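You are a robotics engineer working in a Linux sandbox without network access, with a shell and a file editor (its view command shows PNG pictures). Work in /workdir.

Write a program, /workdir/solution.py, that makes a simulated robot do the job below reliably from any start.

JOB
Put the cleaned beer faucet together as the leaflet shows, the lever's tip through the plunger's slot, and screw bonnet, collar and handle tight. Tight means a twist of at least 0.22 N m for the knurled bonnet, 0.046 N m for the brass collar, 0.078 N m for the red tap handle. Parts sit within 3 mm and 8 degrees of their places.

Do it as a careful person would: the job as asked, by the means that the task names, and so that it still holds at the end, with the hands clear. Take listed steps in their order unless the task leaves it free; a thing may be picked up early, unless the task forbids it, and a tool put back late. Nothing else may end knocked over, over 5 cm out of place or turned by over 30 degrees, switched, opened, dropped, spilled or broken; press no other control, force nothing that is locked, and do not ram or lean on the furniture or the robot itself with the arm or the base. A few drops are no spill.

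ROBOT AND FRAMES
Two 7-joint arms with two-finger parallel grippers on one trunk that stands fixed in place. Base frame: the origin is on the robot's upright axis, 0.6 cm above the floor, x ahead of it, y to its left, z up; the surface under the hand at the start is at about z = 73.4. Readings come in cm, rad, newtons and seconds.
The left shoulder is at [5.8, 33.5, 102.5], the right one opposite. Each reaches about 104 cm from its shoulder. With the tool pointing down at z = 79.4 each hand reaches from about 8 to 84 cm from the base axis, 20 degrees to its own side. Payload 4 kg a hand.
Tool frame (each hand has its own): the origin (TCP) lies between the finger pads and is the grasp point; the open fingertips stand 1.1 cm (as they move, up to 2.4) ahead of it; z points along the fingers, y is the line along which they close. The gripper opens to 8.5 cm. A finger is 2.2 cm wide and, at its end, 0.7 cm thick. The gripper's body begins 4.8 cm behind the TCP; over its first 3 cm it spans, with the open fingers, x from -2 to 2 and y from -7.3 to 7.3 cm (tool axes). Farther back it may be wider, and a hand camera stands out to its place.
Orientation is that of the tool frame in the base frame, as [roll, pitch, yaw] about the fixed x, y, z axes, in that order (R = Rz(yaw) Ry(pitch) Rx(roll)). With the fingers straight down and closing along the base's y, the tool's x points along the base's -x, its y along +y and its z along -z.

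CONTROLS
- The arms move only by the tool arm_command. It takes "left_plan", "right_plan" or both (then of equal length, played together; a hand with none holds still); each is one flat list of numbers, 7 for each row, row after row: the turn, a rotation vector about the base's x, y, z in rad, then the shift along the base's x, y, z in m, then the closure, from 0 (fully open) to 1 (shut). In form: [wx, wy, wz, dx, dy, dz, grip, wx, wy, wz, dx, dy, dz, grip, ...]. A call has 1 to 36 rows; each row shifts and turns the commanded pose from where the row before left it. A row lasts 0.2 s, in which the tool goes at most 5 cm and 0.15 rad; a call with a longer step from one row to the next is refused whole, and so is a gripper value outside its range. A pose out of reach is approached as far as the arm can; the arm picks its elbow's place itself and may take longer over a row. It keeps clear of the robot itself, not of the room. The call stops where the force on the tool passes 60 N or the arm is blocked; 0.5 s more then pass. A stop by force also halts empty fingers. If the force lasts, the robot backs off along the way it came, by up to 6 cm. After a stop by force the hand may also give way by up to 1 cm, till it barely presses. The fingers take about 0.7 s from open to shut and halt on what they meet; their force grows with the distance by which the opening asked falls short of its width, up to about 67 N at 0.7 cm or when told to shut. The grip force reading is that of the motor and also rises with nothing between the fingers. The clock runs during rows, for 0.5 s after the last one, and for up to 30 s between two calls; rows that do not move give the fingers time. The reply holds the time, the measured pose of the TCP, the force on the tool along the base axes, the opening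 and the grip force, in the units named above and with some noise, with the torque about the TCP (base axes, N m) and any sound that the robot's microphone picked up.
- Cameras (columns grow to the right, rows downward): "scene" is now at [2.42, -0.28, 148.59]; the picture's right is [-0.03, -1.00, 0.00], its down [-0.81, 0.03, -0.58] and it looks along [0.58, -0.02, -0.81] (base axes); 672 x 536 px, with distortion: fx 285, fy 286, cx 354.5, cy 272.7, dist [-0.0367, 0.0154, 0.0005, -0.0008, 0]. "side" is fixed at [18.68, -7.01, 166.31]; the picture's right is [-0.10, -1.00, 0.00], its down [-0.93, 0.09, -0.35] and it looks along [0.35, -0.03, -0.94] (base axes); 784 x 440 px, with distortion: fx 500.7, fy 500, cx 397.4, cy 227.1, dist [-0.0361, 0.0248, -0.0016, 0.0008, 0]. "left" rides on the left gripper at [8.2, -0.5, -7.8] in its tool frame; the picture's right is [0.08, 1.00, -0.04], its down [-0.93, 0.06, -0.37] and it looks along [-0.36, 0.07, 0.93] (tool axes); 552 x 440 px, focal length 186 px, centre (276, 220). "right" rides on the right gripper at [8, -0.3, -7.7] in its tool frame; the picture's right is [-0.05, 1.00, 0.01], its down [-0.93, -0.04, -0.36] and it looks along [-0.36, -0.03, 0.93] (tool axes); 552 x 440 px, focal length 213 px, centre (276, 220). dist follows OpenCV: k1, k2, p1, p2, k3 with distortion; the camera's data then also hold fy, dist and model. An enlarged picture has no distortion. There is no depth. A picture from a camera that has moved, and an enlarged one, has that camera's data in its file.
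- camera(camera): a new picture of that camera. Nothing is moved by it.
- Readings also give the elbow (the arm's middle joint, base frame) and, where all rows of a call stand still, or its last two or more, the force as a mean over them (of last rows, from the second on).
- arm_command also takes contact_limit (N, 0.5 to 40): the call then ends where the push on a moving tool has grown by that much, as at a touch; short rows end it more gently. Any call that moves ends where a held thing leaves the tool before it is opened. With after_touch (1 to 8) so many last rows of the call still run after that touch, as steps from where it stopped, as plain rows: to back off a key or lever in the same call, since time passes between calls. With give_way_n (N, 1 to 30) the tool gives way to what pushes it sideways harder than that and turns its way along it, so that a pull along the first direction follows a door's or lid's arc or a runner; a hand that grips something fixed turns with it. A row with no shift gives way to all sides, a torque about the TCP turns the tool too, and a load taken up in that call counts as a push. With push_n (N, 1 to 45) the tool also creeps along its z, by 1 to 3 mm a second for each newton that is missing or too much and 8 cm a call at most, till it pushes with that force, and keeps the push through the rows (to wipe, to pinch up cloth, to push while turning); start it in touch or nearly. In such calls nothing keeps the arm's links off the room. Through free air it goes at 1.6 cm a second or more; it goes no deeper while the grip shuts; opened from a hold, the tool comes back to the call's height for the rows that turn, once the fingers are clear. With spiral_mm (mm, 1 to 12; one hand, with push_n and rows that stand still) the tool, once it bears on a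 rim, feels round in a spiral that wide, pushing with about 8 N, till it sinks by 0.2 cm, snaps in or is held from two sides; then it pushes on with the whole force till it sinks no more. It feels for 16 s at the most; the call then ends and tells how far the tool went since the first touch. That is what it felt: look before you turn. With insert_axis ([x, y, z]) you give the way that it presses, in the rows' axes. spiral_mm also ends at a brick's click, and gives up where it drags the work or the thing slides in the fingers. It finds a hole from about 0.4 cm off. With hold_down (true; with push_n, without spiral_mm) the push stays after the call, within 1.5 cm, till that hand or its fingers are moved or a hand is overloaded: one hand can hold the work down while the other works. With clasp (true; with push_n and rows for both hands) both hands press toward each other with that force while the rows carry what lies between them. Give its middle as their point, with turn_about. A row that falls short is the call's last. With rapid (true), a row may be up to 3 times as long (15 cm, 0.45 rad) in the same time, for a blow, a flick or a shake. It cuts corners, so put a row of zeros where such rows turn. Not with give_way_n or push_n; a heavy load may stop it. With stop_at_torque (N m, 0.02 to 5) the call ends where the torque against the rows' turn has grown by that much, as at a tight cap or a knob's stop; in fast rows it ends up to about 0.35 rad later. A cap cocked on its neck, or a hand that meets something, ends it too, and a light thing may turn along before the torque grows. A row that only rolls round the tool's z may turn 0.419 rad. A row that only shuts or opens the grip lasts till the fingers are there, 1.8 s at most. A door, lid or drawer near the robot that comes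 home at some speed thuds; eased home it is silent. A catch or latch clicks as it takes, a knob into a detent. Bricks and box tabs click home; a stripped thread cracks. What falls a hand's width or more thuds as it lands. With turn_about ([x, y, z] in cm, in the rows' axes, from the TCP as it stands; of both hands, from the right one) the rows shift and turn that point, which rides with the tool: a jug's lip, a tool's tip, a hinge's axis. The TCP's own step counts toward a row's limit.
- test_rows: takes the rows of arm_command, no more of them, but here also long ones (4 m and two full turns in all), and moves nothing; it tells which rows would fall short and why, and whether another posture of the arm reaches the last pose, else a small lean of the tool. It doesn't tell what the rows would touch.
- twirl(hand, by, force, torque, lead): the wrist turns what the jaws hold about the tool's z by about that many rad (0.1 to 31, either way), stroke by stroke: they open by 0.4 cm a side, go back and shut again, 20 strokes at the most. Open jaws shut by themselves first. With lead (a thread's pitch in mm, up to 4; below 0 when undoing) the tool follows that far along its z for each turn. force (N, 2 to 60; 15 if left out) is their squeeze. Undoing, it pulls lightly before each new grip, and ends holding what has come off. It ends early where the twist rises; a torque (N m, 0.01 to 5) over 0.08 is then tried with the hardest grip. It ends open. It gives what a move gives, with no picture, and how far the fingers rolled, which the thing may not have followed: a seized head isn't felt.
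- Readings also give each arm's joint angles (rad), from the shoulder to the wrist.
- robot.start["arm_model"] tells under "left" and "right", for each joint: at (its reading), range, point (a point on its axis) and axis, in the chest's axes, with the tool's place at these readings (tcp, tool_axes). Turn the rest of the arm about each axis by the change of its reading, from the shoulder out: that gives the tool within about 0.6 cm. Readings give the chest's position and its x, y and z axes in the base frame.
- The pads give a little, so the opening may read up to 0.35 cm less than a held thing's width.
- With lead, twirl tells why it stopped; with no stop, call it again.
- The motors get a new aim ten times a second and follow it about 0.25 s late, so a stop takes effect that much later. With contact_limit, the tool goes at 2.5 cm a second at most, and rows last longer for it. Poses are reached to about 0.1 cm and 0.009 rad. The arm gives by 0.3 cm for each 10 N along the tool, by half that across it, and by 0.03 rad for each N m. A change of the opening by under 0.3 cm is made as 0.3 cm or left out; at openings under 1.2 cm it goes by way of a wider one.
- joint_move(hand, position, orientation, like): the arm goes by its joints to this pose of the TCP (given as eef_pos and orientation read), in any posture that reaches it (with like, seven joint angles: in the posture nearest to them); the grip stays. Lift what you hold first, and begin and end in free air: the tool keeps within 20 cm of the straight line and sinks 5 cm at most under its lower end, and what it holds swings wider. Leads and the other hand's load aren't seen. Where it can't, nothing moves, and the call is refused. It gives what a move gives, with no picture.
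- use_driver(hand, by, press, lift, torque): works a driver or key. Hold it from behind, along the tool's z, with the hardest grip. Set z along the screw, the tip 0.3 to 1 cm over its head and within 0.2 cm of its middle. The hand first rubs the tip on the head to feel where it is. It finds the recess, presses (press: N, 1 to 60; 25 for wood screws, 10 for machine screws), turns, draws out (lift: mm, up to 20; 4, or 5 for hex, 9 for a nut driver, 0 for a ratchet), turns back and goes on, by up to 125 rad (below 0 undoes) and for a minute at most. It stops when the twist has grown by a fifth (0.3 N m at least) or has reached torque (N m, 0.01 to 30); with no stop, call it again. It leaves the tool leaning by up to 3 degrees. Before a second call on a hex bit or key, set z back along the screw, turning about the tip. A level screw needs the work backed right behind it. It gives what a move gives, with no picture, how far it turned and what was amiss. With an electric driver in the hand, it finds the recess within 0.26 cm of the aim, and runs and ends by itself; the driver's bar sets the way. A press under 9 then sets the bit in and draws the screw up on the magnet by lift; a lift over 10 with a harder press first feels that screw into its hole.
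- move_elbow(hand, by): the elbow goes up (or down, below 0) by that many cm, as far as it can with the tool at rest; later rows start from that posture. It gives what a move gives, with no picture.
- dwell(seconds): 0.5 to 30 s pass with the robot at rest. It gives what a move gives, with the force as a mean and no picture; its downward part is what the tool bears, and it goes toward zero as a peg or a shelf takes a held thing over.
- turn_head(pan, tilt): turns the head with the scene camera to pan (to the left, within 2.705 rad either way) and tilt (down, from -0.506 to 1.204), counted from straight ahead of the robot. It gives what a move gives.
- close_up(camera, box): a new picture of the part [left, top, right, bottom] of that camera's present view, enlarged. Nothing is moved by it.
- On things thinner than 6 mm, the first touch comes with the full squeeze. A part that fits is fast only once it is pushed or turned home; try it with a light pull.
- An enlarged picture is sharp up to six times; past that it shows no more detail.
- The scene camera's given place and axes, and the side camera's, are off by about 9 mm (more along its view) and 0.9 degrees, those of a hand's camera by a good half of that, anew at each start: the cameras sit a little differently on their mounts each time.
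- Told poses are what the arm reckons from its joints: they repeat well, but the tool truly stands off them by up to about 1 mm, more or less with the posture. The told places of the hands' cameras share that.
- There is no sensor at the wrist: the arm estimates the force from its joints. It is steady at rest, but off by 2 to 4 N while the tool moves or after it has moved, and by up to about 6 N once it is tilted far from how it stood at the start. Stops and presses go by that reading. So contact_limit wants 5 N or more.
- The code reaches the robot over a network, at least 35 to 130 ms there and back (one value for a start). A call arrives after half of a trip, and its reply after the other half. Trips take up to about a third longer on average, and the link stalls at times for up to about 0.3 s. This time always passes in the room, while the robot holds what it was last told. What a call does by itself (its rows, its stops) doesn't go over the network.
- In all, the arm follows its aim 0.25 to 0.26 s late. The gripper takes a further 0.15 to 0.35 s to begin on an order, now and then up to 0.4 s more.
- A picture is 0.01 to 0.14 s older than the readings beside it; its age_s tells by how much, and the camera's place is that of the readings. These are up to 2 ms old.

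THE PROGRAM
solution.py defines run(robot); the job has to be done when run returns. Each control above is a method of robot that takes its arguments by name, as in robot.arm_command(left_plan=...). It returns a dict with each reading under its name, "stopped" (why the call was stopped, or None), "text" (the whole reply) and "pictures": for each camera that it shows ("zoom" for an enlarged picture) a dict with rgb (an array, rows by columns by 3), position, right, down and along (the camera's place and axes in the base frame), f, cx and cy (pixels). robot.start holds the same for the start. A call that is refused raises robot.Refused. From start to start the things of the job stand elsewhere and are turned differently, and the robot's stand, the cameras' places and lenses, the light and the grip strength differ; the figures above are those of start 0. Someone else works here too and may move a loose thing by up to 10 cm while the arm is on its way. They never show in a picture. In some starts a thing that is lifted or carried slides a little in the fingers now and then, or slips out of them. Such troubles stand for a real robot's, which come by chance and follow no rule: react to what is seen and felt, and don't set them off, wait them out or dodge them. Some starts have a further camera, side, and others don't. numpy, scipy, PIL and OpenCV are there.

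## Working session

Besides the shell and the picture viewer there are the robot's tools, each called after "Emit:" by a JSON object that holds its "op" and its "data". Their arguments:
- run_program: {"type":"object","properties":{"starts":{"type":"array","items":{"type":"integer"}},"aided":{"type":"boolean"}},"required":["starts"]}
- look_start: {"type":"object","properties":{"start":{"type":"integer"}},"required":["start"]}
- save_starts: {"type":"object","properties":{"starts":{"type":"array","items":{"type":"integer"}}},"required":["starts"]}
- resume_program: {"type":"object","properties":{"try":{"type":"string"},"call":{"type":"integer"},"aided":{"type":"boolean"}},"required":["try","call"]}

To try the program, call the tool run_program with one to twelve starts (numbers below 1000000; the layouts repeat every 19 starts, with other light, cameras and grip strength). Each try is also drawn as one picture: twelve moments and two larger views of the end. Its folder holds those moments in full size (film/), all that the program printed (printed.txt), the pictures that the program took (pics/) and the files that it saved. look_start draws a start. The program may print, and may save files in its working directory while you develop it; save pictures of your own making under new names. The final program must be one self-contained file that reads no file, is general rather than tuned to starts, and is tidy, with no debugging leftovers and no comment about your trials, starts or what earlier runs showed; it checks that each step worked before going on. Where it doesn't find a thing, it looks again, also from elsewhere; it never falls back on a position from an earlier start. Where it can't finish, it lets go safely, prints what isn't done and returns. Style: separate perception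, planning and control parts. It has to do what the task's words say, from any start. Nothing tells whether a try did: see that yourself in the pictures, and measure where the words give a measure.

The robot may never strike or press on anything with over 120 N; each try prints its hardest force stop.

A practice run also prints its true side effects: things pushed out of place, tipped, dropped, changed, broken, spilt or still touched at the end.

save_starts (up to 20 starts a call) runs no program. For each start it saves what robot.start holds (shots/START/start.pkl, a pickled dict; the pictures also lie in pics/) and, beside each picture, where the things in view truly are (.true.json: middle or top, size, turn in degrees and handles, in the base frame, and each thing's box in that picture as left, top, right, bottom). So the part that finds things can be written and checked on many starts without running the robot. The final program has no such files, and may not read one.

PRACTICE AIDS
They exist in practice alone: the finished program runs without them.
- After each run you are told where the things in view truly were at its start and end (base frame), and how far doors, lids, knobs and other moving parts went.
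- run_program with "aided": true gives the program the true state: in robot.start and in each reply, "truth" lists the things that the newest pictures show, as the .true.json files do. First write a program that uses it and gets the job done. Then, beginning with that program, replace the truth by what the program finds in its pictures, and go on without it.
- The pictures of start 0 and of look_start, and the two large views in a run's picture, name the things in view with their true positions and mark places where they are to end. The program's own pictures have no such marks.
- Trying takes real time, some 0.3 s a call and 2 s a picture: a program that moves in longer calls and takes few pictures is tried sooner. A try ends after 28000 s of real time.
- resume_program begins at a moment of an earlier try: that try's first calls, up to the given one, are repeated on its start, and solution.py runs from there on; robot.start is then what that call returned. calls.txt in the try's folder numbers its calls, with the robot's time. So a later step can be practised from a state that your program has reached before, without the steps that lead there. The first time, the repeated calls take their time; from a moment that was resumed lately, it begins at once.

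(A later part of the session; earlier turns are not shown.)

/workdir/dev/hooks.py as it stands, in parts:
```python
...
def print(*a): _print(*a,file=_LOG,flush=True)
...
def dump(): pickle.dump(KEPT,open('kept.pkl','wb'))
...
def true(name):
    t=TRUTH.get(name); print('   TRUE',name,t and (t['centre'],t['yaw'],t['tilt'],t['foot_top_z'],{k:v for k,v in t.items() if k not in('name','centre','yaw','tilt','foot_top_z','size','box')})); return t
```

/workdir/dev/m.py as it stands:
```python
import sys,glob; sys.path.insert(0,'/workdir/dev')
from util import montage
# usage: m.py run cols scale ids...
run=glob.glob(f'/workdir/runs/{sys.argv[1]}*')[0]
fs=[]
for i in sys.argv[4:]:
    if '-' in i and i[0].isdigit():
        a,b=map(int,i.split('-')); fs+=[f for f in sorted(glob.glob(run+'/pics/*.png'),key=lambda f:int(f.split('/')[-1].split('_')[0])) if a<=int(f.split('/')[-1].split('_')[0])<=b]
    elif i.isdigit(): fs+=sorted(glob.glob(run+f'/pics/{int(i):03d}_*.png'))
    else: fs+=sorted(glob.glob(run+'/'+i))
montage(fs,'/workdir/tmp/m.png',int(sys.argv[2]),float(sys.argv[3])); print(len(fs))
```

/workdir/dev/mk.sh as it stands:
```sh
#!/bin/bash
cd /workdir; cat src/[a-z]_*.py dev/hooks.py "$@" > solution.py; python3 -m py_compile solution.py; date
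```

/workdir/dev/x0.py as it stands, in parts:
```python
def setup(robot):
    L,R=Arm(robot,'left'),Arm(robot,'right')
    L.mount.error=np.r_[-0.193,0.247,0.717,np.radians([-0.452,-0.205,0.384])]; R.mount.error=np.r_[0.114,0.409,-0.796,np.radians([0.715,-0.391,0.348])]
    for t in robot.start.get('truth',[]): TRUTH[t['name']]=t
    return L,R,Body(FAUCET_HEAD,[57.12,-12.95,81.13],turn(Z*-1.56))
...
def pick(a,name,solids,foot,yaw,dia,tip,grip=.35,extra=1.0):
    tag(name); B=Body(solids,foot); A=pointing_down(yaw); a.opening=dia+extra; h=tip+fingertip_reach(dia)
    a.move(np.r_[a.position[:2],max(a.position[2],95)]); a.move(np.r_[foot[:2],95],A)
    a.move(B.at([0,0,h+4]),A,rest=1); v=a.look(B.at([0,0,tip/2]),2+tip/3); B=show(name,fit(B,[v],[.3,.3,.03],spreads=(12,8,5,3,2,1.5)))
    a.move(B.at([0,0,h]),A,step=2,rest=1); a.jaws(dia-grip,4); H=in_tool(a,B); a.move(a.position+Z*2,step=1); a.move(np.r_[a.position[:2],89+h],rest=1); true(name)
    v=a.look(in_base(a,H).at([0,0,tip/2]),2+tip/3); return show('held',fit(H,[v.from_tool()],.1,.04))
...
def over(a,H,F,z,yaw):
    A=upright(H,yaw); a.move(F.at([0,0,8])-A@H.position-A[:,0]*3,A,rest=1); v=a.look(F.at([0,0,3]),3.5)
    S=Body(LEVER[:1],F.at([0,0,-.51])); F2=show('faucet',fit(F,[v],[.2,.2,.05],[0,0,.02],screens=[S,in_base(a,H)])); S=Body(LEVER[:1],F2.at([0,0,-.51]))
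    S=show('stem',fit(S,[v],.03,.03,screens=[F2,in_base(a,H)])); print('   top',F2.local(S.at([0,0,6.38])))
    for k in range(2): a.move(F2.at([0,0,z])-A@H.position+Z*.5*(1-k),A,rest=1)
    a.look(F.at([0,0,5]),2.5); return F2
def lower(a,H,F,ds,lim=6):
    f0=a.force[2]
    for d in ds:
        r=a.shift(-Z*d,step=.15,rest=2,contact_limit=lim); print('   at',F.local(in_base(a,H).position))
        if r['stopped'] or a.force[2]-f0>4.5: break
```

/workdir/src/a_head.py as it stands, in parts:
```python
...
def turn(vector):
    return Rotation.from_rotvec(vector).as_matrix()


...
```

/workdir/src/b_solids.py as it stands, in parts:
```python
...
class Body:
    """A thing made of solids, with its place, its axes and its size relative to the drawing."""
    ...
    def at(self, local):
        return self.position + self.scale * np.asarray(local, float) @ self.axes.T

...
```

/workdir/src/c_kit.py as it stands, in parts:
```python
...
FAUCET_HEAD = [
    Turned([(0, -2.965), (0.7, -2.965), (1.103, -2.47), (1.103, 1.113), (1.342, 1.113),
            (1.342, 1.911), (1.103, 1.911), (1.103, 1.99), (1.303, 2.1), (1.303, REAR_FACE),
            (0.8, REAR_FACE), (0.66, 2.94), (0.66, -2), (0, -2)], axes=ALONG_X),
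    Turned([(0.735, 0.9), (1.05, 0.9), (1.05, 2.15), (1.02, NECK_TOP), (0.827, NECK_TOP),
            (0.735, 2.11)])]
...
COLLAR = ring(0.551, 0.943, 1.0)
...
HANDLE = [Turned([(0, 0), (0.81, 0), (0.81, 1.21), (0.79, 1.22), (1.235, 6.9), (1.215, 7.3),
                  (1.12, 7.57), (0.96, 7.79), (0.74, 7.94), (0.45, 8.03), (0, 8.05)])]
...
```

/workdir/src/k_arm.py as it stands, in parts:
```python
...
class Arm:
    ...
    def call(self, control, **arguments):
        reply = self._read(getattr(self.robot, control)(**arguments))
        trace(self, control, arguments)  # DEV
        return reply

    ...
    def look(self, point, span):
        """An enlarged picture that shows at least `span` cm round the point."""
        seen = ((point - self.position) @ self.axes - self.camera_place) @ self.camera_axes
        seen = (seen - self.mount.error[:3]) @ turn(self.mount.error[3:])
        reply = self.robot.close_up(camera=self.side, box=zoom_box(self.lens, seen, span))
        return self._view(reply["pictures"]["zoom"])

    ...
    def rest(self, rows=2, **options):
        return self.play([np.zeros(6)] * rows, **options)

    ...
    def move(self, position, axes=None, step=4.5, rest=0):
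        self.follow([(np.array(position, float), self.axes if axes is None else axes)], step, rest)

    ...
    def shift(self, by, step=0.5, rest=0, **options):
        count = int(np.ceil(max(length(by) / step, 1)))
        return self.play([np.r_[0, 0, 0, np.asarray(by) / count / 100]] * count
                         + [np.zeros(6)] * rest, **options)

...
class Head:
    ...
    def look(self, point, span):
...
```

```bash
cd /workdir && cat runs/011_start0/log.txt | sed "s/{'contact_limit': 6}/c/" ; tail -1 runs/011_start0/calls.txt; python3 dev/m.py 011 6 .58 136-300
```

```text
## black ball washer
  [111.5] l  n1 d[0.  0.  2.7]  p[ 57.   -12.76  94.95] lean[-0.019 -0.008] yaw1.509 f[-0.1 -0.2  0.5] mz0.16 w3.03 g0.2 
  [113.6] l  n5 d[-8.3  17.96  0.05]  p[48.67  5.23 95.05] lean[-0.002 -0.001] yaw1.941 f[ 0.2 -2.2  1.2] mz0.15 w3.03 g0.2 
  [115.2] l  n5 d[  0.03  -0.03 -13.66]  p[48.68  5.18 81.37] lean[-0.001  0.001] yaw1.941 f[-0.4 -0.8  0.2] mz0.00 w3.03 g0.1 
  FIT black ball washer [48.703  5.179 75.158] rot [0. 0. 0.] ax [1. 0. 0.] [0. 0. 1.] s1.000 sup0.73
  [116.4] l  n3 d[ 0.02 -0.   -3.97]  p[48.79  5.19 77.35] lean[ 0.    -0.001] yaw1.941 f[-0.1  0.4  1.8] mz0.13 w3.03 g0.1 
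  [118.2] l  n4 d[0. 0. 0.]  p[48.8   5.19 77.37] lean[ 0.    -0.001] yaw1.941 f[-0.1  0.4  1.8] mz0.14 w1.84 g19.1 
  [119.1] l  n2 d[0. 0. 2.]  p[48.8   5.17 79.39] lean[-0.002 -0.001] yaw1.941 f[ 0.8  0.6 -0.5] mz-0.14 w1.84 g19.1 
  [120.5] l  n4 d[ 0.    0.   11.85]  p[48.73  5.19 91.29] lean[-0.002 -0.001] yaw1.941 f[-0.7  0.6  0.4] mz-0.05 w1.84 g18.7 
   TRUE black ball washer ([48.7, 5.2, 89.3], -56.0, 0, [89.1, 89.6], {})
  FIT held [-0.009  0.024  2.18 ] rot [-2.59   1.774 -0.008] ax [ 0.361 -0.932  0.003] [ 0.006 -0.001 -1.   ] s1.000 sup0.60
  [122.2] l  n5 d[  8.31 -15.01  -0.02]  p[57.11 -9.85 91.17] lean[ 0.    -0.001] yaw1.578 f[-1.3  0.5 -1.4] mz0.03 w1.84 g18.5 
  FIT faucet [ 57.058 -12.825  81.11 ] rot [ 0.     0.    -1.554] ax [ 0.016 -1.     0.   ] [0. 0. 1.] s1.000 sup0.69
  FIT stem [ 57.048 -12.83   80.6  ] rot [ 0.007 -0.004 -0.   ] ax [ 1.    -0.     0.004] [-0.004 -0.007  1.   ] s1.000 sup0.68
   top [ 0.049 -0.033  5.87 ]
  [123.3] l  n2 d[-0.03 -2.97 -1.28]  p[ 57.07 -12.73  89.93] lean[-0.009 -0.004] yaw1.577 f[-0.1 -2.1 -0.8] mz0.07 w1.84 g19.1 
  [124.4] l  n2 d[ 0.01 -0.09 -0.54]  p[ 57.08 -12.89  89.36] lean[-0.002  0.002] yaw1.583 f[ 1.  -0.5 -0.2] mz0.05 w1.84 g18.5 
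  [126.2] l  n6 d[ 0.   0.  -0.6] c p[ 57.13 -12.92  88.8 ] lean[-0.003  0.002] yaw1.583 f[-0.3 -1.4  0.7] mz0.12 w1.84 g18.4 
   at [0.094 0.044 5.511]
  [128.0] l  n6 d[ 0.   0.  -0.6] c p[ 57.12 -12.86  88.24] lean[-0.003  0.002] yaw1.583 f[ 0.4 -2.4  0.3] mz0.05 w1.84 g18.6 
   at [0.033 0.035 4.951]
  [131.1] l  n13 d[ 0.   0.  -1.6] c p[ 57.07 -12.88  86.52] lean[-0.003  0.002] yaw1.583 f[-0.2 -0.5  2.3] mz0.02 w1.84 g19.1 
   at [ 0.053 -0.016  3.231]
  [132.9] l  n6 d[ 0.   0.  -0.5] c p[ 57.11 -12.9   86.1 ] lean[-0.003  0.002] yaw1.583 f[ 1.4 -1.   1.4] mz0.07 w1.84 g18.6 
   at [0.073 0.024 2.811]
  [134.3] l  n4 d[ 0.   0.  -0.2] c p[ 57.08 -12.91  85.88] lean[-0.003  0.002] yaw1.583 f[ 1.3 -0.6  1.6] mz0.13 w1.84 g18.2 
   at [ 0.083 -0.006  2.591]
  [135.6] l  n4 d[ 0.   0.  -0.2] c p[ 57.09 -12.92  85.7 ] lean[-0.003  0.002] yaw1.583 f[ 1.7 -0.6  3.1] mz0.22 w1.84 g19.1 
   at [0.093 0.004 2.411]
  [137.0] l  n4 d[ 0.   0.  -0.2] c p[ 57.1  -12.92  85.7 ] lean[-0.003  0.002] yaw1.583 f[ 1.1 -0.1  5.4] mz0.22 w1.84 g19.0 
   at [0.093 0.014 2.411]
   TRUE black ball washer ([57.1, -12.9, 83.7], -77.0, 0, [83.5, 84.0], {})
  [138.6] l  n3 d[0. 0. 0.]  p[ 57.08 -12.89  85.49] lean[-0.003  0.002] yaw1.583 f[ 0.4 -0.7  1.2] mz0.14 w3.03 g0.1 
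  [139.8] l  n3 d[0. 0. 6.]  p[ 57.06 -12.9   91.5 ] lean[-0.003  0.002] yaw1.583 f[0.  0.1 1.5] mz0.01 w3.03 g0.0 
  [140.8] l  n2 d[0. 0. 0.]  p[ 57.07 -12.9   91.45] lean[-0.003  0.002] yaw1.583 f[0.  0.  1.4] mz0.01 w3.03 g0.1 
   TRUE black ball washer ([57.1, -12.9, 83.7], -77.0, 0, [83.5, 84.0], {})
   TRUE ball lever ([57.1, -12.9, 83.8], -94.0, 0, [80.6, 87.0], {})
## blue friction washer
  [141.5] l  n1 d[0.   0.   3.55]  p[ 57.03 -12.86  94.98] lean[-0.003  0.002] yaw1.583 f[-0.1 -0.5 -2. ] mz-0.01 w3.03 g0.0 
  [144.3] l  n6 d[-10.33  23.06   0.02]  p[46.77 10.17 95.03] lean[-0.002 -0.003] yaw1.940 f[-0.2 -2.  -0.3] mz0.19 w3.03 g0.1 
  [145.9] l  n5 d[ -0.07   0.03 -13.64]  p[46.65 10.13 81.34] lean[0.002 0.003] yaw1.939 f[ 0.1 -1.7  0.7] mz0.14 w3.03 g0.0 
  FIT blue friction washer [46.709 10.196 75.16 ] rot [0. 0. 0.] ax [1. 0. 0.] [0. 0. 1.] s1.000 sup0.83
  [147.2] l  n3 d[ 0.06  0.07 -3.94]  p[46.77 10.21 77.43] lean[0.    0.002] yaw1.939 f[-0.8 -2.4  0.5] mz0.13 w3.03 g0.0 
  [148.9] l  n4 d[0. 0. 0.]  p[46.77 10.21 77.44] lean[0.    0.002] yaw1.939 f[-0.8 -2.4  0.5] mz0.13 w1.87 g19.6 
  [150.0] l  n2 d[0. 0. 2.]  p[46.83 10.23 79.47] lean[0.    0.002] yaw1.939 f[ 0.5 -2.1  0.6] mz-0.20 w1.87 g19.8 
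  [152.2] l  n4 d[ 0.    0.   11.77]  p[46.69 10.21 91.18] lean[0.    0.002] yaw1.939 f[ 0.7 -0.3  0.1] mz0.08 w1.87 g19.5 
   TRUE blue friction washer ([46.7, 10.2, 89.0], -65.0, 0, [88.8, 89.1], {})
  FIT held [0.013 0.014 2.272] rot [-2.588  1.776 -0.001] ax [ 0.36  -0.933 -0.001] [ 0.002  0.002 -1.   ] s1.000 sup0.58
  [154.2] l  n7 d[ 10.36 -20.02   0.2 ]  p[57.08 -9.79 91.3 ] lean[-0.002  0.001] yaw1.585 f[-0.2  0.3  0.4] mz0.00 w1.87 g19.0 
  FIT faucet [ 57.056 -12.807  81.122] rot [ 0.     0.    -1.554] ax [ 0.017 -1.     0.   ] [0. 0. 1.] s1.000 sup0.60
  FIT stem [ 57.06  -12.808  80.613] rot [ 0.011  0.    -0.   ] ax [ 1. -0. -0.] [ 0.    -0.011  1.   ] s1.000 sup0.47
   top [0.071 0.003 5.87 ]
  [155.5] l  n2 d[-0.   -3.   -1.31]  p[ 57.09 -12.8   90.08] lean[-0.004 -0.002] yaw1.578 f[-0.5 -0.8 -0.5] mz0.13 w1.87 g19.2 
  [156.4] l  n2 d[-0.01  0.01 -0.59]  p[ 57.11 -12.77  89.44] lean[-0.003  0.007] yaw1.578 f[ 1.6 -0.4  0.1] mz0.22 w1.87 g19.5 
  [158.2] l  n6 d[ 0.   0.  -0.6] c p[ 57.11 -12.78  88.81] lean[-0.003  0.007] yaw1.578 f[-0.2 -1.4  0.9] mz0.16 w1.87 g19.5 
   at [-0.006  0.025  5.416]
  [160.0] l  n6 d[ 0.   0.  -0.6] c p[ 57.11 -12.83  88.26] lean[-0.003  0.007] yaw1.578 f[ 0.4 -1.4  2.5] mz0.10 w1.87 g20.1 
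   at [0.044 0.024 4.866]
  [162.8] l  n11 d[ 0.   0.  -1.3] c p[ 57.12 -12.79  86.96] lean[-0.003  0.007] yaw1.578 f[ 0.6 -0.5  0. ] mz0.09 w1.87 g19.8 
   at [0.004 0.035 3.566]
  [164.1] l  n4 d[ 0.   0.  -0.3] c p[ 57.11 -12.78  86.63] lean[-0.003  0.007] yaw1.578 f[-0.1 -1.2  0.6] mz0.18 w1.87 g19.8 
   at [-0.006  0.025  3.236]
  [165.5] l  n4 d[ 0.   0.  -0.2] c p[ 57.12 -12.81  86.48] lean[-0.003  0.007] yaw1.578 f[1.  0.5 0.8] mz0.20 w1.87 g19.8 
   at [0.024 0.034 3.086]
  [166.9] l  n4 d[ 0.   0.  -0.2] c p[ 57.14 -12.82  86.31] lean[-0.003  0.007] yaw1.578 f[-0.5 -0.3  0.2] mz0.21 w1.87 g19.6 
   at [0.034 0.054 2.916]
  [168.3] l  n4 d[ 0.   0.  -0.2] c p[ 57.15 -12.81  86.29] lean[-0.005  0.006] yaw1.578 f[-1.7 -1.2  1.8] mz0.17 w1.87 g19.4 
   at [0.029 0.067 2.896]
   TRUE blue friction washer ([57.1, -12.8, 84.1], -86.0, 0, [84.0, 84.3], {})
  [169.9] l  n3 d[0. 0. 0.]  p[ 57.14 -12.76  86.09] lean[-0.007  0.006] yaw1.578 f[-0.1 -0.7  1.8] mz0.11 w2.99 g0.0 
  [171.2] l  n3 d[0. 0. 6.]  p[ 57.13 -12.83  92.09] lean[-0.007  0.006] yaw1.578 f[-0.3 -1.3  0.5] mz0.00 w2.99 g0.0 
  [172.2] l  n2 d[0. 0. 0.]  p[ 57.14 -12.81  92.08] lean[-0.006  0.006] yaw1.578 f[-0.3 -1.3  0.3] mz0.00 w2.99 g0.1 
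   TRUE blue friction washer ([57.1, -12.9, 84.1], -86.0, 0, [84.0, 84.3], {})
   TRUE ball lever ([57.1, -12.9, 83.8], -94.0, 0, [80.6, 87.0], {})
## knurled bonnet
  [173.5] l  n1 d[0.   0.   2.92]  p[ 57.08 -12.75  95.05] lean[-0.007  0.005] yaw1.578 f[-0.8  0.   0.4] mz-0.11 w4.01 g0.1 
  [176.5] l  n7 d[-10.98  26.85  -0.05]  p[46.21 14.02 94.97] lean[ 0.004 -0.   ] yaw1.603 f[-0.2 -1.5  0.2] mz-0.09 w4.01 g0.1 
  [178.2] l  n5 d[ -0.11   0.08 -13.89]  p[46.02 14.16 81.08] lean[ 0.004 -0.   ] yaw1.603 f[-0.5 -1.1  0.5] mz-0.06 w4.01 g0.0 
  FIT knurled bonnet [46.068 14.172 74.159] rot [0. 0. 0.] ax [1. 0. 0.] [0. 0. 1.] s1.000 sup0.71
  [179.6] l  n3 d[ 0.05  0.01 -3.99]  p[46.06 14.21 77.11] lean[-0.005  0.004] yaw1.595 f[-1.7 -0.2  2.1] mz0.14 w4.01 g0.0 
  [182.1] l  n4 d[0. 0. 0.]  p[46.06 14.2  77.13] lean[-0.005  0.003] yaw1.595 f[-1.8 -0.2  2.1] mz0.14 w2.99 g26.0 
  [183.1] l  n2 d[0. 0. 2.]  p[45.99 14.22 79.13] lean[-0.005  0.003] yaw1.595 f[-0.4 -1.5 -1. ] mz-0.10 w2.99 g25.8 
  [184.4] l  n4 d[ 0.   0.  12.8]  p[46.11 14.14 91.96] lean[-0.005  0.003] yaw1.595 f[-2.1 -0.3 -0.4] mz0.05 w2.99 g25.9 
   TRUE knurled bonnet ([46.1, 14.1, 90.1], -115.0, 0, [89.0, 91.2], {})
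  FIT held [0.009 0.008 2.963] rot [-2.242  2.189 -0.004] ax [ 0.024 -1.    -0.004] [ 0.007  0.004 -1.   ] s1.000 sup0.68
  [186.6] l  n7 d[ 10.94 -23.92   0.1 ]  p[56.93 -9.76 92.01] lean[-0.004 -0.001] yaw1.587 f[ 0.1 -0.8 -2.7] mz-0.04 w2.99 g25.9 
  FIT faucet [ 57.052 -12.827  81.126] rot [ 0.     0.    -1.555] ax [ 0.016 -1.     0.   ] [0. 0. 1.] s1.000 sup0.60
  FIT stem [ 57.055 -12.828  80.616] rot [ 0.003  0.    -0.   ] ax [ 1. -0. -0.] [ 0.    -0.003  1.   ] s1.000 sup0.45
   top [0.02  0.002 5.87 ]
  [187.8] l  n2 d[ 0.14 -3.04 -1.32]  p[ 57.09 -12.76  90.75] lean[-0.009  0.008] yaw1.578 f[-0.8 -2.2 -0.1] mz-0.03 w2.99 g26.2 
  [188.8] l  n2 d[-0.02 -0.04 -0.56]  p[ 57.15 -12.79  90.12] lean[-0.009  0.008] yaw1.578 f[ 0.7 -0.2  0.8] mz0.14 w2.99 g25.7 
  [192.2] l  n14 d[ 0.   0.  -1.8] c p[ 57.15 -12.82  88.32] lean[-0.009  0.008] yaw1.578 f[ 1.  -1.2  0.2] mz0.36 w2.99 g26.0 
   at [0.03  0.067 4.231]
  [193.9] l  n6 d[ 0.   0.  -0.6] c p[ 57.13 -12.81  87.78] lean[-0.009  0.008] yaw1.578 f[-0.4 -1.   1.5] mz0.28 w2.99 g26.1 
   at [0.02  0.047 3.691]
  [195.7] l  n6 d[ 0.   0.  -0.6] c p[ 57.11 -12.83  87.15] lean[-0.009  0.008] yaw1.578 f[ 0.4 -1.2 -1.3] mz0.26 w2.99 g25.7 
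   at [0.039 0.027 3.061]
  [197.5] l  n6 d[ 0.   0.  -0.5] c p[ 57.11 -12.81  86.68] lean[-0.009  0.008] yaw1.578 f[ 0.  -0.   1.5] mz0.25 w2.99 g26.4 
   at [0.019 0.027 2.591]
  [198.8] l  n4 d[ 0.   0.  -0.3] c p[ 57.13 -12.87  86.33] lean[-0.009  0.008] yaw1.578 f[-0.4 -1.1  1.1] mz0.21 w2.99 g26.8 
   at [0.08  0.046 2.241]
  [200.2] l  n4 d[ 0.   0.  -0.2] c p[ 57.13 -12.87  86.22] lean[-0.009  0.008] yaw1.578 f[-1.5 -1.2  0.9] mz0.19 w2.99 g26.0 
   at [0.08  0.046 2.131]
  [201.6] l  n4 d[ 0.   0.  -0.2] c p[ 57.11 -12.78  85.97] lean[-0.009  0.009] yaw1.578 f[-0.2  0.5  0.6] mz0.00 w2.99 g25.9 
   at [-0.011  0.025  1.881]
  [202.9] l  n4 d[ 0.   0.  -0.2] c p[ 57.07 -12.84  85.74] lean[-0.009  0.008] yaw1.578 f[ 0.8 -2.6 -0.9] mz-0.03 w2.99 g26.0 
   at [ 0.049 -0.013  1.651]
  [204.3] l  n4 d[ 0.   0.  -0.2] c p[ 57.07 -12.84  85.74] lean[-0.009  0.008] yaw1.578 f[ 0.5 -2.   2. ] mz-0.04 w2.99 g26.3 
   at [ 0.049 -0.013  1.651]
  [205.7] l  n4 d[ 0.   0.  -0.2] c p[ 57.07 -12.84  85.74] lean[-0.009  0.008] yaw1.578 f[-0.2 -1.3  4.5] mz-0.02 w2.99 g26.0 
   at [ 0.049 -0.013  1.651]
  [207.0] l  n4 d[ 0.   0.  -0.2] c p[ 57.07 -12.84  85.73] lean[-0.009  0.008] yaw1.578 f[-0.8 -0.7  7. ] mz-0.02 w2.99 g26.3 
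   at [ 0.049 -0.013  1.641]
  [208.0] l  n2 d[0. 0. 0.]  p[ 57.07 -12.84  85.73] lean[-0.009  0.008] yaw1.578 f[-0.9 -0.6  7.4] mz-0.02 w2.99 g26.0 
   TRUE knurled bonnet ([57.1, -12.9, 83.9], -116.0, 0, [82.8, 85.0], {})
192 208.0 s arm_command
17
```

View /workdir/tmp/m.png

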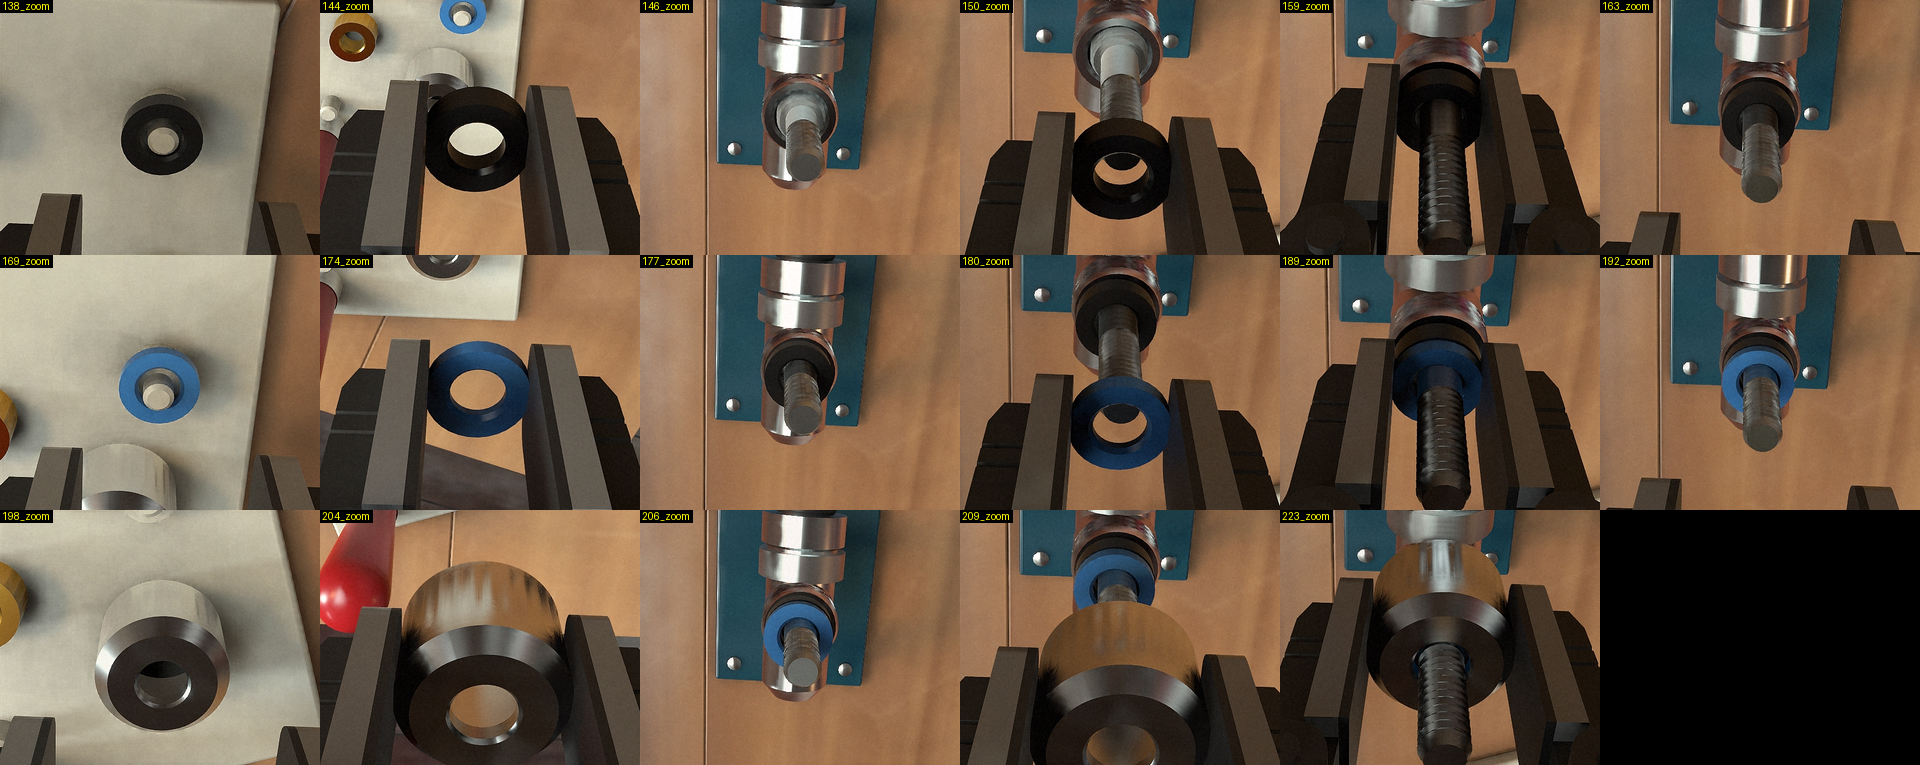

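```bash
cd /workdir && cat > dev/e8.py <<'EOF'
def run(robot):
  try:
    L,R,F=setup(robot); F=Body(FAUCET_HEAD,[57.05,-12.82,81.11],turn(Z*-1.556)); L.opening=2.61; name='knurled bonnet'
    L.shift(Z*.4,rest=2)
    for k in range(7):
        r=L.call('twirl',hand='left',by=3.0,force=15,torque=.3,lead=1.5); print({k:v for k,v in r.items() if not k.startswith(('left','right','truth','text','chest'))}); L.look(F.at([0,0,3]),2.5); L.call('dwell',seconds=.5); true(name); true('ball lever')
  finally: dump()
EOF
dev/mk.sh dev/x0.py dev/e8.py
```

```text
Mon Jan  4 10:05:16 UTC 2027
```

Emit:
{"op": "resume_program", "data": {"try": "011_start0", "call": 192, "aided": true}}

```text
start 0: the program ran to its end; ended at 366 s after 24 calls; force stops 0; side effects: none; picture: runs/012_start0/film.png
truly, at the start (base frame, cm): valve plunger middle [59.7, -33.6, 75.8], turned -103.0 degrees; ball lever middle [54.0, 7.2, 77.5], turned -69.0 degrees; black ball washer middle [48.8, 5.1, 75.4], turned -57.0 degrees; blue friction washer middle [46.8, 10.1, 75.3], turned -65.0 degrees; knurled bonnet middle [46.1, 14.1, 75.3], turned -115.0 degrees; brass collar middle [50.4, 13.4, 74.6], turned 43.0 degrees; red tap handle middle [49.7, 18.8, 78.2], turned 97.0 degrees; plunger rest middle [59.9, -32.7, 74.5], turned -103.0 degrees; drying board middle [49.4, 11.2, 74.7], turned -69.0 degrees; faucet leaflet middle [82.7, -1.8, 87.2], turned -78.0 degrees
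truly, at the end (base frame, cm): valve plunger middle [57.1, -14.4, 81.0], turned -89.0 degrees; ball lever middle [57.1, -12.9, 83.8], turned -94.0 degrees; black ball washer middle [57.1, -12.9, 83.7], turned -77.0 degrees; blue friction washer middle [57.1, -12.8, 84.1], turned -71.0 degrees; knurled bonnet middle [57.1, -12.9, 83.5], turned 51.0 degrees; brass collar middle [50.3, 13.4, 74.6], turned 43.0 degrees; red tap handle middle [49.7, 18.8, 78.2], turned 97.0 degrees; plunger rest middle [59.9, -32.7, 74.5], turned -103.0 degrees; faucet leaflet middle [82.7, -1.8, 87.2], turned -78.0 degrees; drying board middle [49.3, 11.3, 74.7], turned -69.0 degrees; white spacer middle [48.6, -56.9, 75.2], turned -56.0 degrees; white spacer middle [48.2, -67.5, 75.2], turned -89.0 degrees; scrap tray middle [58.8, -63.7, 74.7], turned -56.0 degrees
```

```bash
cd /workdir && cat runs/012_start0/log.txt ; tail -25 runs/012_start0/calls.txt; python3 dev/m.py 012 4 .7 228-300
```

```text
  [207.9] l  n3 d[0.  0.  0.4]  p[ 57.09 -12.83  85.66] lean[-0.007  0.005] yaw1.577 f[ 0.2 -1.6  4.5] mz0.10 w2.99 g25.5 
  [226.3] l twirl  {'by': 3.0, 'force': 15, 'torque': 0.3, 'lead': 1.5} p[ 57.08 -12.89  85.59] lean[-0.     0.014] yaw0.667 f[ 1.3 -0.8  1.2] mz0.15 w4.49 g0.2 fingers rolled: 3.002 | strokes: 3
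{'stopped': None, 't': 226.3, 'head pan, tilt': [-0.035, 0.948], 'fingers rolled': 3.002, 'strokes': 3, 'pictures': {}}
  [227.4] l dwell  {'seconds': 0.5} p[ 57.08 -12.89  85.59] lean[-0.     0.014] yaw0.667 f[ 1.3 -0.7  1.3] mz0.15 w4.49 g0.3 
   TRUE knurled bonnet ([57.1, -12.9, 83.8], 72.0, 0, [82.7, 84.9], {})
   TRUE ball lever ([57.1, -12.9, 83.8], -94.0, 0, [80.6, 87.0], {})
  [245.2] l twirl  {'by': 3.0, 'force': 15, 'torque': 0.3, 'lead': 1.5} p[ 57.15 -13.02  85.54] lean[-0.     0.014] yaw-0.239 f[-0.2 -1.   0.5] mz-0.04 w4.45 g0.1 fingers rolled: 3.002 | strokes: 2
{'stopped': None, 't': 245.2, 'head pan, tilt': [-0.035, 0.948], 'fingers rolled': 3.002, 'strokes': 2, 'pictures': {}}
  [246.3] l dwell  {'seconds': 0.5} p[ 57.15 -13.02  85.53] lean[0.002 0.014] yaw-0.239 f[ 0.8 -1.4 -0. ] mz-0.04 w4.45 g0.0 
   TRUE knurled bonnet ([57.1, -12.9, 83.8], -101.0, 0, [82.6, 84.9], {})
   TRUE ball lever ([57.1, -12.9, 83.8], -94.0, 0, [80.6, 87.0], {})
  [272.9] l twirl  {'by': 3.0, 'force': 15, 'torque': 0.3, 'lead': 1.5} p[ 57.01 -12.89  85.59] lean[0.001 0.01 ] yaw-0.110 f[ 0.5 -1.5 -0.4] mz-0.05 w4.45 g0.0 fingers rolled: 3.002 | strokes: 3
{'stopped': None, 't': 272.9, 'head pan, tilt': [-0.035, 0.948], 'fingers rolled': 3.002, 'strokes': 3, 'pictures': {}}
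  [274.0] l dwell  {'seconds': 0.5} p[ 57.01 -12.89  85.57] lean[0.002 0.012] yaw-0.110 f[ 0.  -0.8 -0.6] mz-0.05 w4.45 g0.1 
   TRUE knurled bonnet ([57.1, -12.9, 83.7], 86.0, 0, [82.6, 84.8], {})
   TRUE ball lever ([57.1, -12.9, 83.8], -94.0, 0, [80.6, 87.0], {})
  [300.9] l twirl  {'by': 3.0, 'force': 15, 'torque': 0.3, 'lead': 1.5} p[ 57.04 -12.9   85.5 ] lean[-0.001  0.01 ] yaw0.030 f[ 1.4 -2.4  0.9] mz-0.16 w4.45 g0.0 fingers rolled: 3.002 | strokes: 3
{'stopped': None, 't': 300.9, 'head pan, tilt': [-0.035, 0.948], 'fingers rolled': 3.002, 'strokes': 3, 'pictures': {}}
  [302.0] l dwell  {'seconds': 0.5} p[ 57.03 -12.9   85.49] lean[-0.001  0.01 ] yaw0.030 f[ 1.3 -2.   1.4] mz-0.16 w4.45 g0.0 
   TRUE knurled bonnet ([57.1, -12.9, 83.6], -86.0, 0, [82.5, 84.7], {})
   TRUE ball lever ([57.1, -12.9, 83.8], -94.0, 0, [80.6, 87.0], {})
  [327.9] l twirl  {'by': 3.0, 'force': 15, 'torque': 0.3, 'lead': 1.5} p[ 57.02 -12.92  85.46] lean[0.006 0.012] yaw0.168 f[ 0.1 -0.1  0.1] mz0.04 w4.45 g0.1 fingers rolled: 3.002 | strokes: 3
{'stopped': None, 't': 327.9, 'head pan, tilt': [-0.035, 0.948], 'fingers rolled': 3.002, 'strokes': 3, 'pictures': {}}
  [329.1] l dwell  {'seconds': 0.5} p[ 57.02 -12.91  85.45] lean[0.006 0.012] yaw0.168 f[-0.2 -0.   0.2] mz0.02 w4.45 g0.1 
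   TRUE knurled bonnet ([57.1, -12.9, 83.6], 102.0, 0, [82.5, 84.7], {})
   TRUE ball lever ([57.1, -12.9, 83.8], -94.0, 0, [80.6, 87.0], {})
  [351.7] l twirl  {'by': 3.0, 'force': 15, 'torque': 0.3, 'lead': 1.5} p[ 57.12 -12.91  85.52] lean[0.003 0.022] yaw1.449 f[-0.   0.2  0.6] mz0.05 w4.39 g0.0 fingers rolled: 0.698 | strokes: 3 | stopped: the twist at the wrist rose to the torque asked for
{'stopped': 'the twist at the wrist rose to the torque asked for', 't': 351.7, 'head pan, tilt': [-0.035, 0.948], 'fingers rolled': 0.698, 'strokes': 3, 'pictures': {}}
  [352.8] l dwell  {'seconds': 0.5} p[ 57.11 -12.91  85.51] lean[0.003 0.022] yaw1.447 f[0.  0.  0.6] mz0.04 w4.39 g0.1 
   TRUE knurled bonnet ([57.1, -12.9, 83.6], 54.0, 0, [82.4, 84.7], {})
   TRUE ball lever ([57.1, -12.9, 83.8], -94.0, 0, [80.6, 87.0], {})
  [365.1] l twirl  {'by': 3.0, 'force': 15, 'torque': 0.3, 'lead': 1.5} p[ 57.12 -12.91  85.54] lean[0.003 0.022] yaw1.433 f[ 1.3 -1.6  2. ] mz-0.05 w4.49 g0.0 fingers rolled: 0.017 | strokes: 2 | stopped: the twist at the wrist rose to the torque asked for
{'stopped': 'the twist at the wrist rose to the torque asked for', 't': 365.1, 'head pan, tilt': [-0.035, 0.948], 'fingers rolled': 0.017, 'strokes': 2, 'pictures': {}}
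  [366.2] l dwell  {'seconds': 0.5} p[ 57.12 -12.91  85.54] lean[0.003 0.022] yaw1.433 f[ 1.1 -1.5  2. ] mz-0.03 w4.49 g0.0 
   TRUE knurled bonnet ([57.1, -12.9, 83.5], 51.0, 0, [82.4, 84.7], {})
   TRUE ball lever ([57.1, -12.9, 83.8], -94.0, 0, [80.6, 87.0], {})
192 206.6 s arm_command
193 206.7 s camera
194 206.8 s camera
195 207.9 s arm_command
196 226.3 s twirl
197 226.4 s close_up
198 227.4 s dwell
199 245.2 s twirl
200 245.3 s close_up
201 246.3 s dwell
202 272.9 s twirl
203 272.9 s close_up
204 274.0 s dwell
205 300.9 s twirl
206 300.9 s close_up
207 302.0 s dwell
208 327.9 s twirl
209 328.0 s close_up
210 329.1 s dwell
211 351.7 s twirl
212 351.8 s close_up
213 352.8 s dwell
214 365.1 s twirl
215 365.1 s close_up
216 366.2 s dwell
8
```

```bash
cd /workdir && cat > dev/e9.py <<'EOF'
def run(robot):
  try:
    L,R,F=setup(robot); F=Body(FAUCET_HEAD,[57.05,-12.82,81.11],turn(Z*-1.556))
    name='brass collar'; H=pick(L,name,COLLAR,[50.3,13.5,74.15],2.2,1.88,.2)
    F=over(L,H,F,6.1,1.58); lower(L,H,F,(.3,.2,.2,.2,.2,.2,.2,.2)); L.look(F.at([0,0,5]),2.5); L.rest(); true(name)
    for k in range(3):
        r=L.call('twirl',hand='left',by=31.0,force=15,torque=.075,lead=1.5); L.look(F.at([0,0,4]),2.5); L.call('dwell',seconds=.5); true(name); true('ball lever'); true('valve plunger')
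        if r['stopped']: break
    L.opening=L.width; L.move(L.position+Z*6); L.look(F.at([0,0,4]),2.5)
    name='red tap handle'; H=pick(L,name,HANDLE,[49.7,18.8,74.15],1.58,2.46,5.0)
    F=over(L,H,F,6.1,1.58); lower(L,H,F,(.3,.2,.2,.2,.2,.2,.2,.2)); L.look(F.at([0,0,5]),2.5); L.rest(); true(name)
    for k in range(3):
        r=L.call('twirl',hand='left',by=31.0,force=15,torque=.12,lead=1.5); L.look(F.at([0,0,5]),3); L.call('dwell',seconds=.5); true(name); true('brass collar'); true('ball lever'); true('valve plunger')
        if r['stopped']: break
  finally: dump()
EOF
dev/mk.sh dev/x0.py dev/e9.py
```

```text
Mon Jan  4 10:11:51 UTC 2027
```

Emit:
{"op": "resume_program", "data": {"try": "012_start0", "call": 216, "aided": true}}

```text
start 0: the program ran to its end; ended at 652 s after 61 calls; force stops 0; side effects: none; picture: runs/013_start0/film.png
truly, at the start (base frame, cm): valve plunger middle [59.7, -33.6, 75.8], turned -103.0 degrees; ball lever middle [54.0, 7.2, 77.5], turned -69.0 degrees; black ball washer middle [48.8, 5.1, 75.4], turned -57.0 degrees; blue friction washer middle [46.8, 10.1, 75.3], turned -65.0 degrees; knurled bonnet middle [46.1, 14.1, 75.3], turned -115.0 degrees; brass collar middle [50.4, 13.4, 74.6], turned 43.0 degrees; red tap handle middle [49.7, 18.8, 78.2], turned 97.0 degrees; plunger rest middle [59.9, -32.7, 74.5], turned -103.0 degrees; drying board middle [49.4, 11.2, 74.7], turned -69.0 degrees; faucet leaflet middle [82.7, -1.8, 87.2], turned -78.0 degrees
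truly, at the end (base frame, cm): valve plunger middle [57.1, -14.4, 81.0], turned -89.0 degrees; ball lever middle [57.1, -12.9, 83.8], turned -97.0 degrees; knurled bonnet middle [57.1, -12.9, 83.5], turned 48.0 degrees; brass collar middle [57.1, -12.9, 85.5], turned 101.0 degrees; red tap handle middle [57.1, -12.9, 90.0], turned -163.0 degrees; plunger rest middle [59.9, -32.7, 74.5], turned -103.0 degrees; faucet leaflet middle [82.7, -1.8, 87.2], turned -78.0 degrees; drying board middle [49.3, 11.3, 74.7], turned -69.0 degrees; white spacer middle [48.6, -56.9, 75.2], turned -56.0 degrees; white spacer middle [48.2, -67.5, 75.2], turned -89.0 degrees; scrap tray middle [58.8, -63.7, 74.7], turned -56.0 degrees
```

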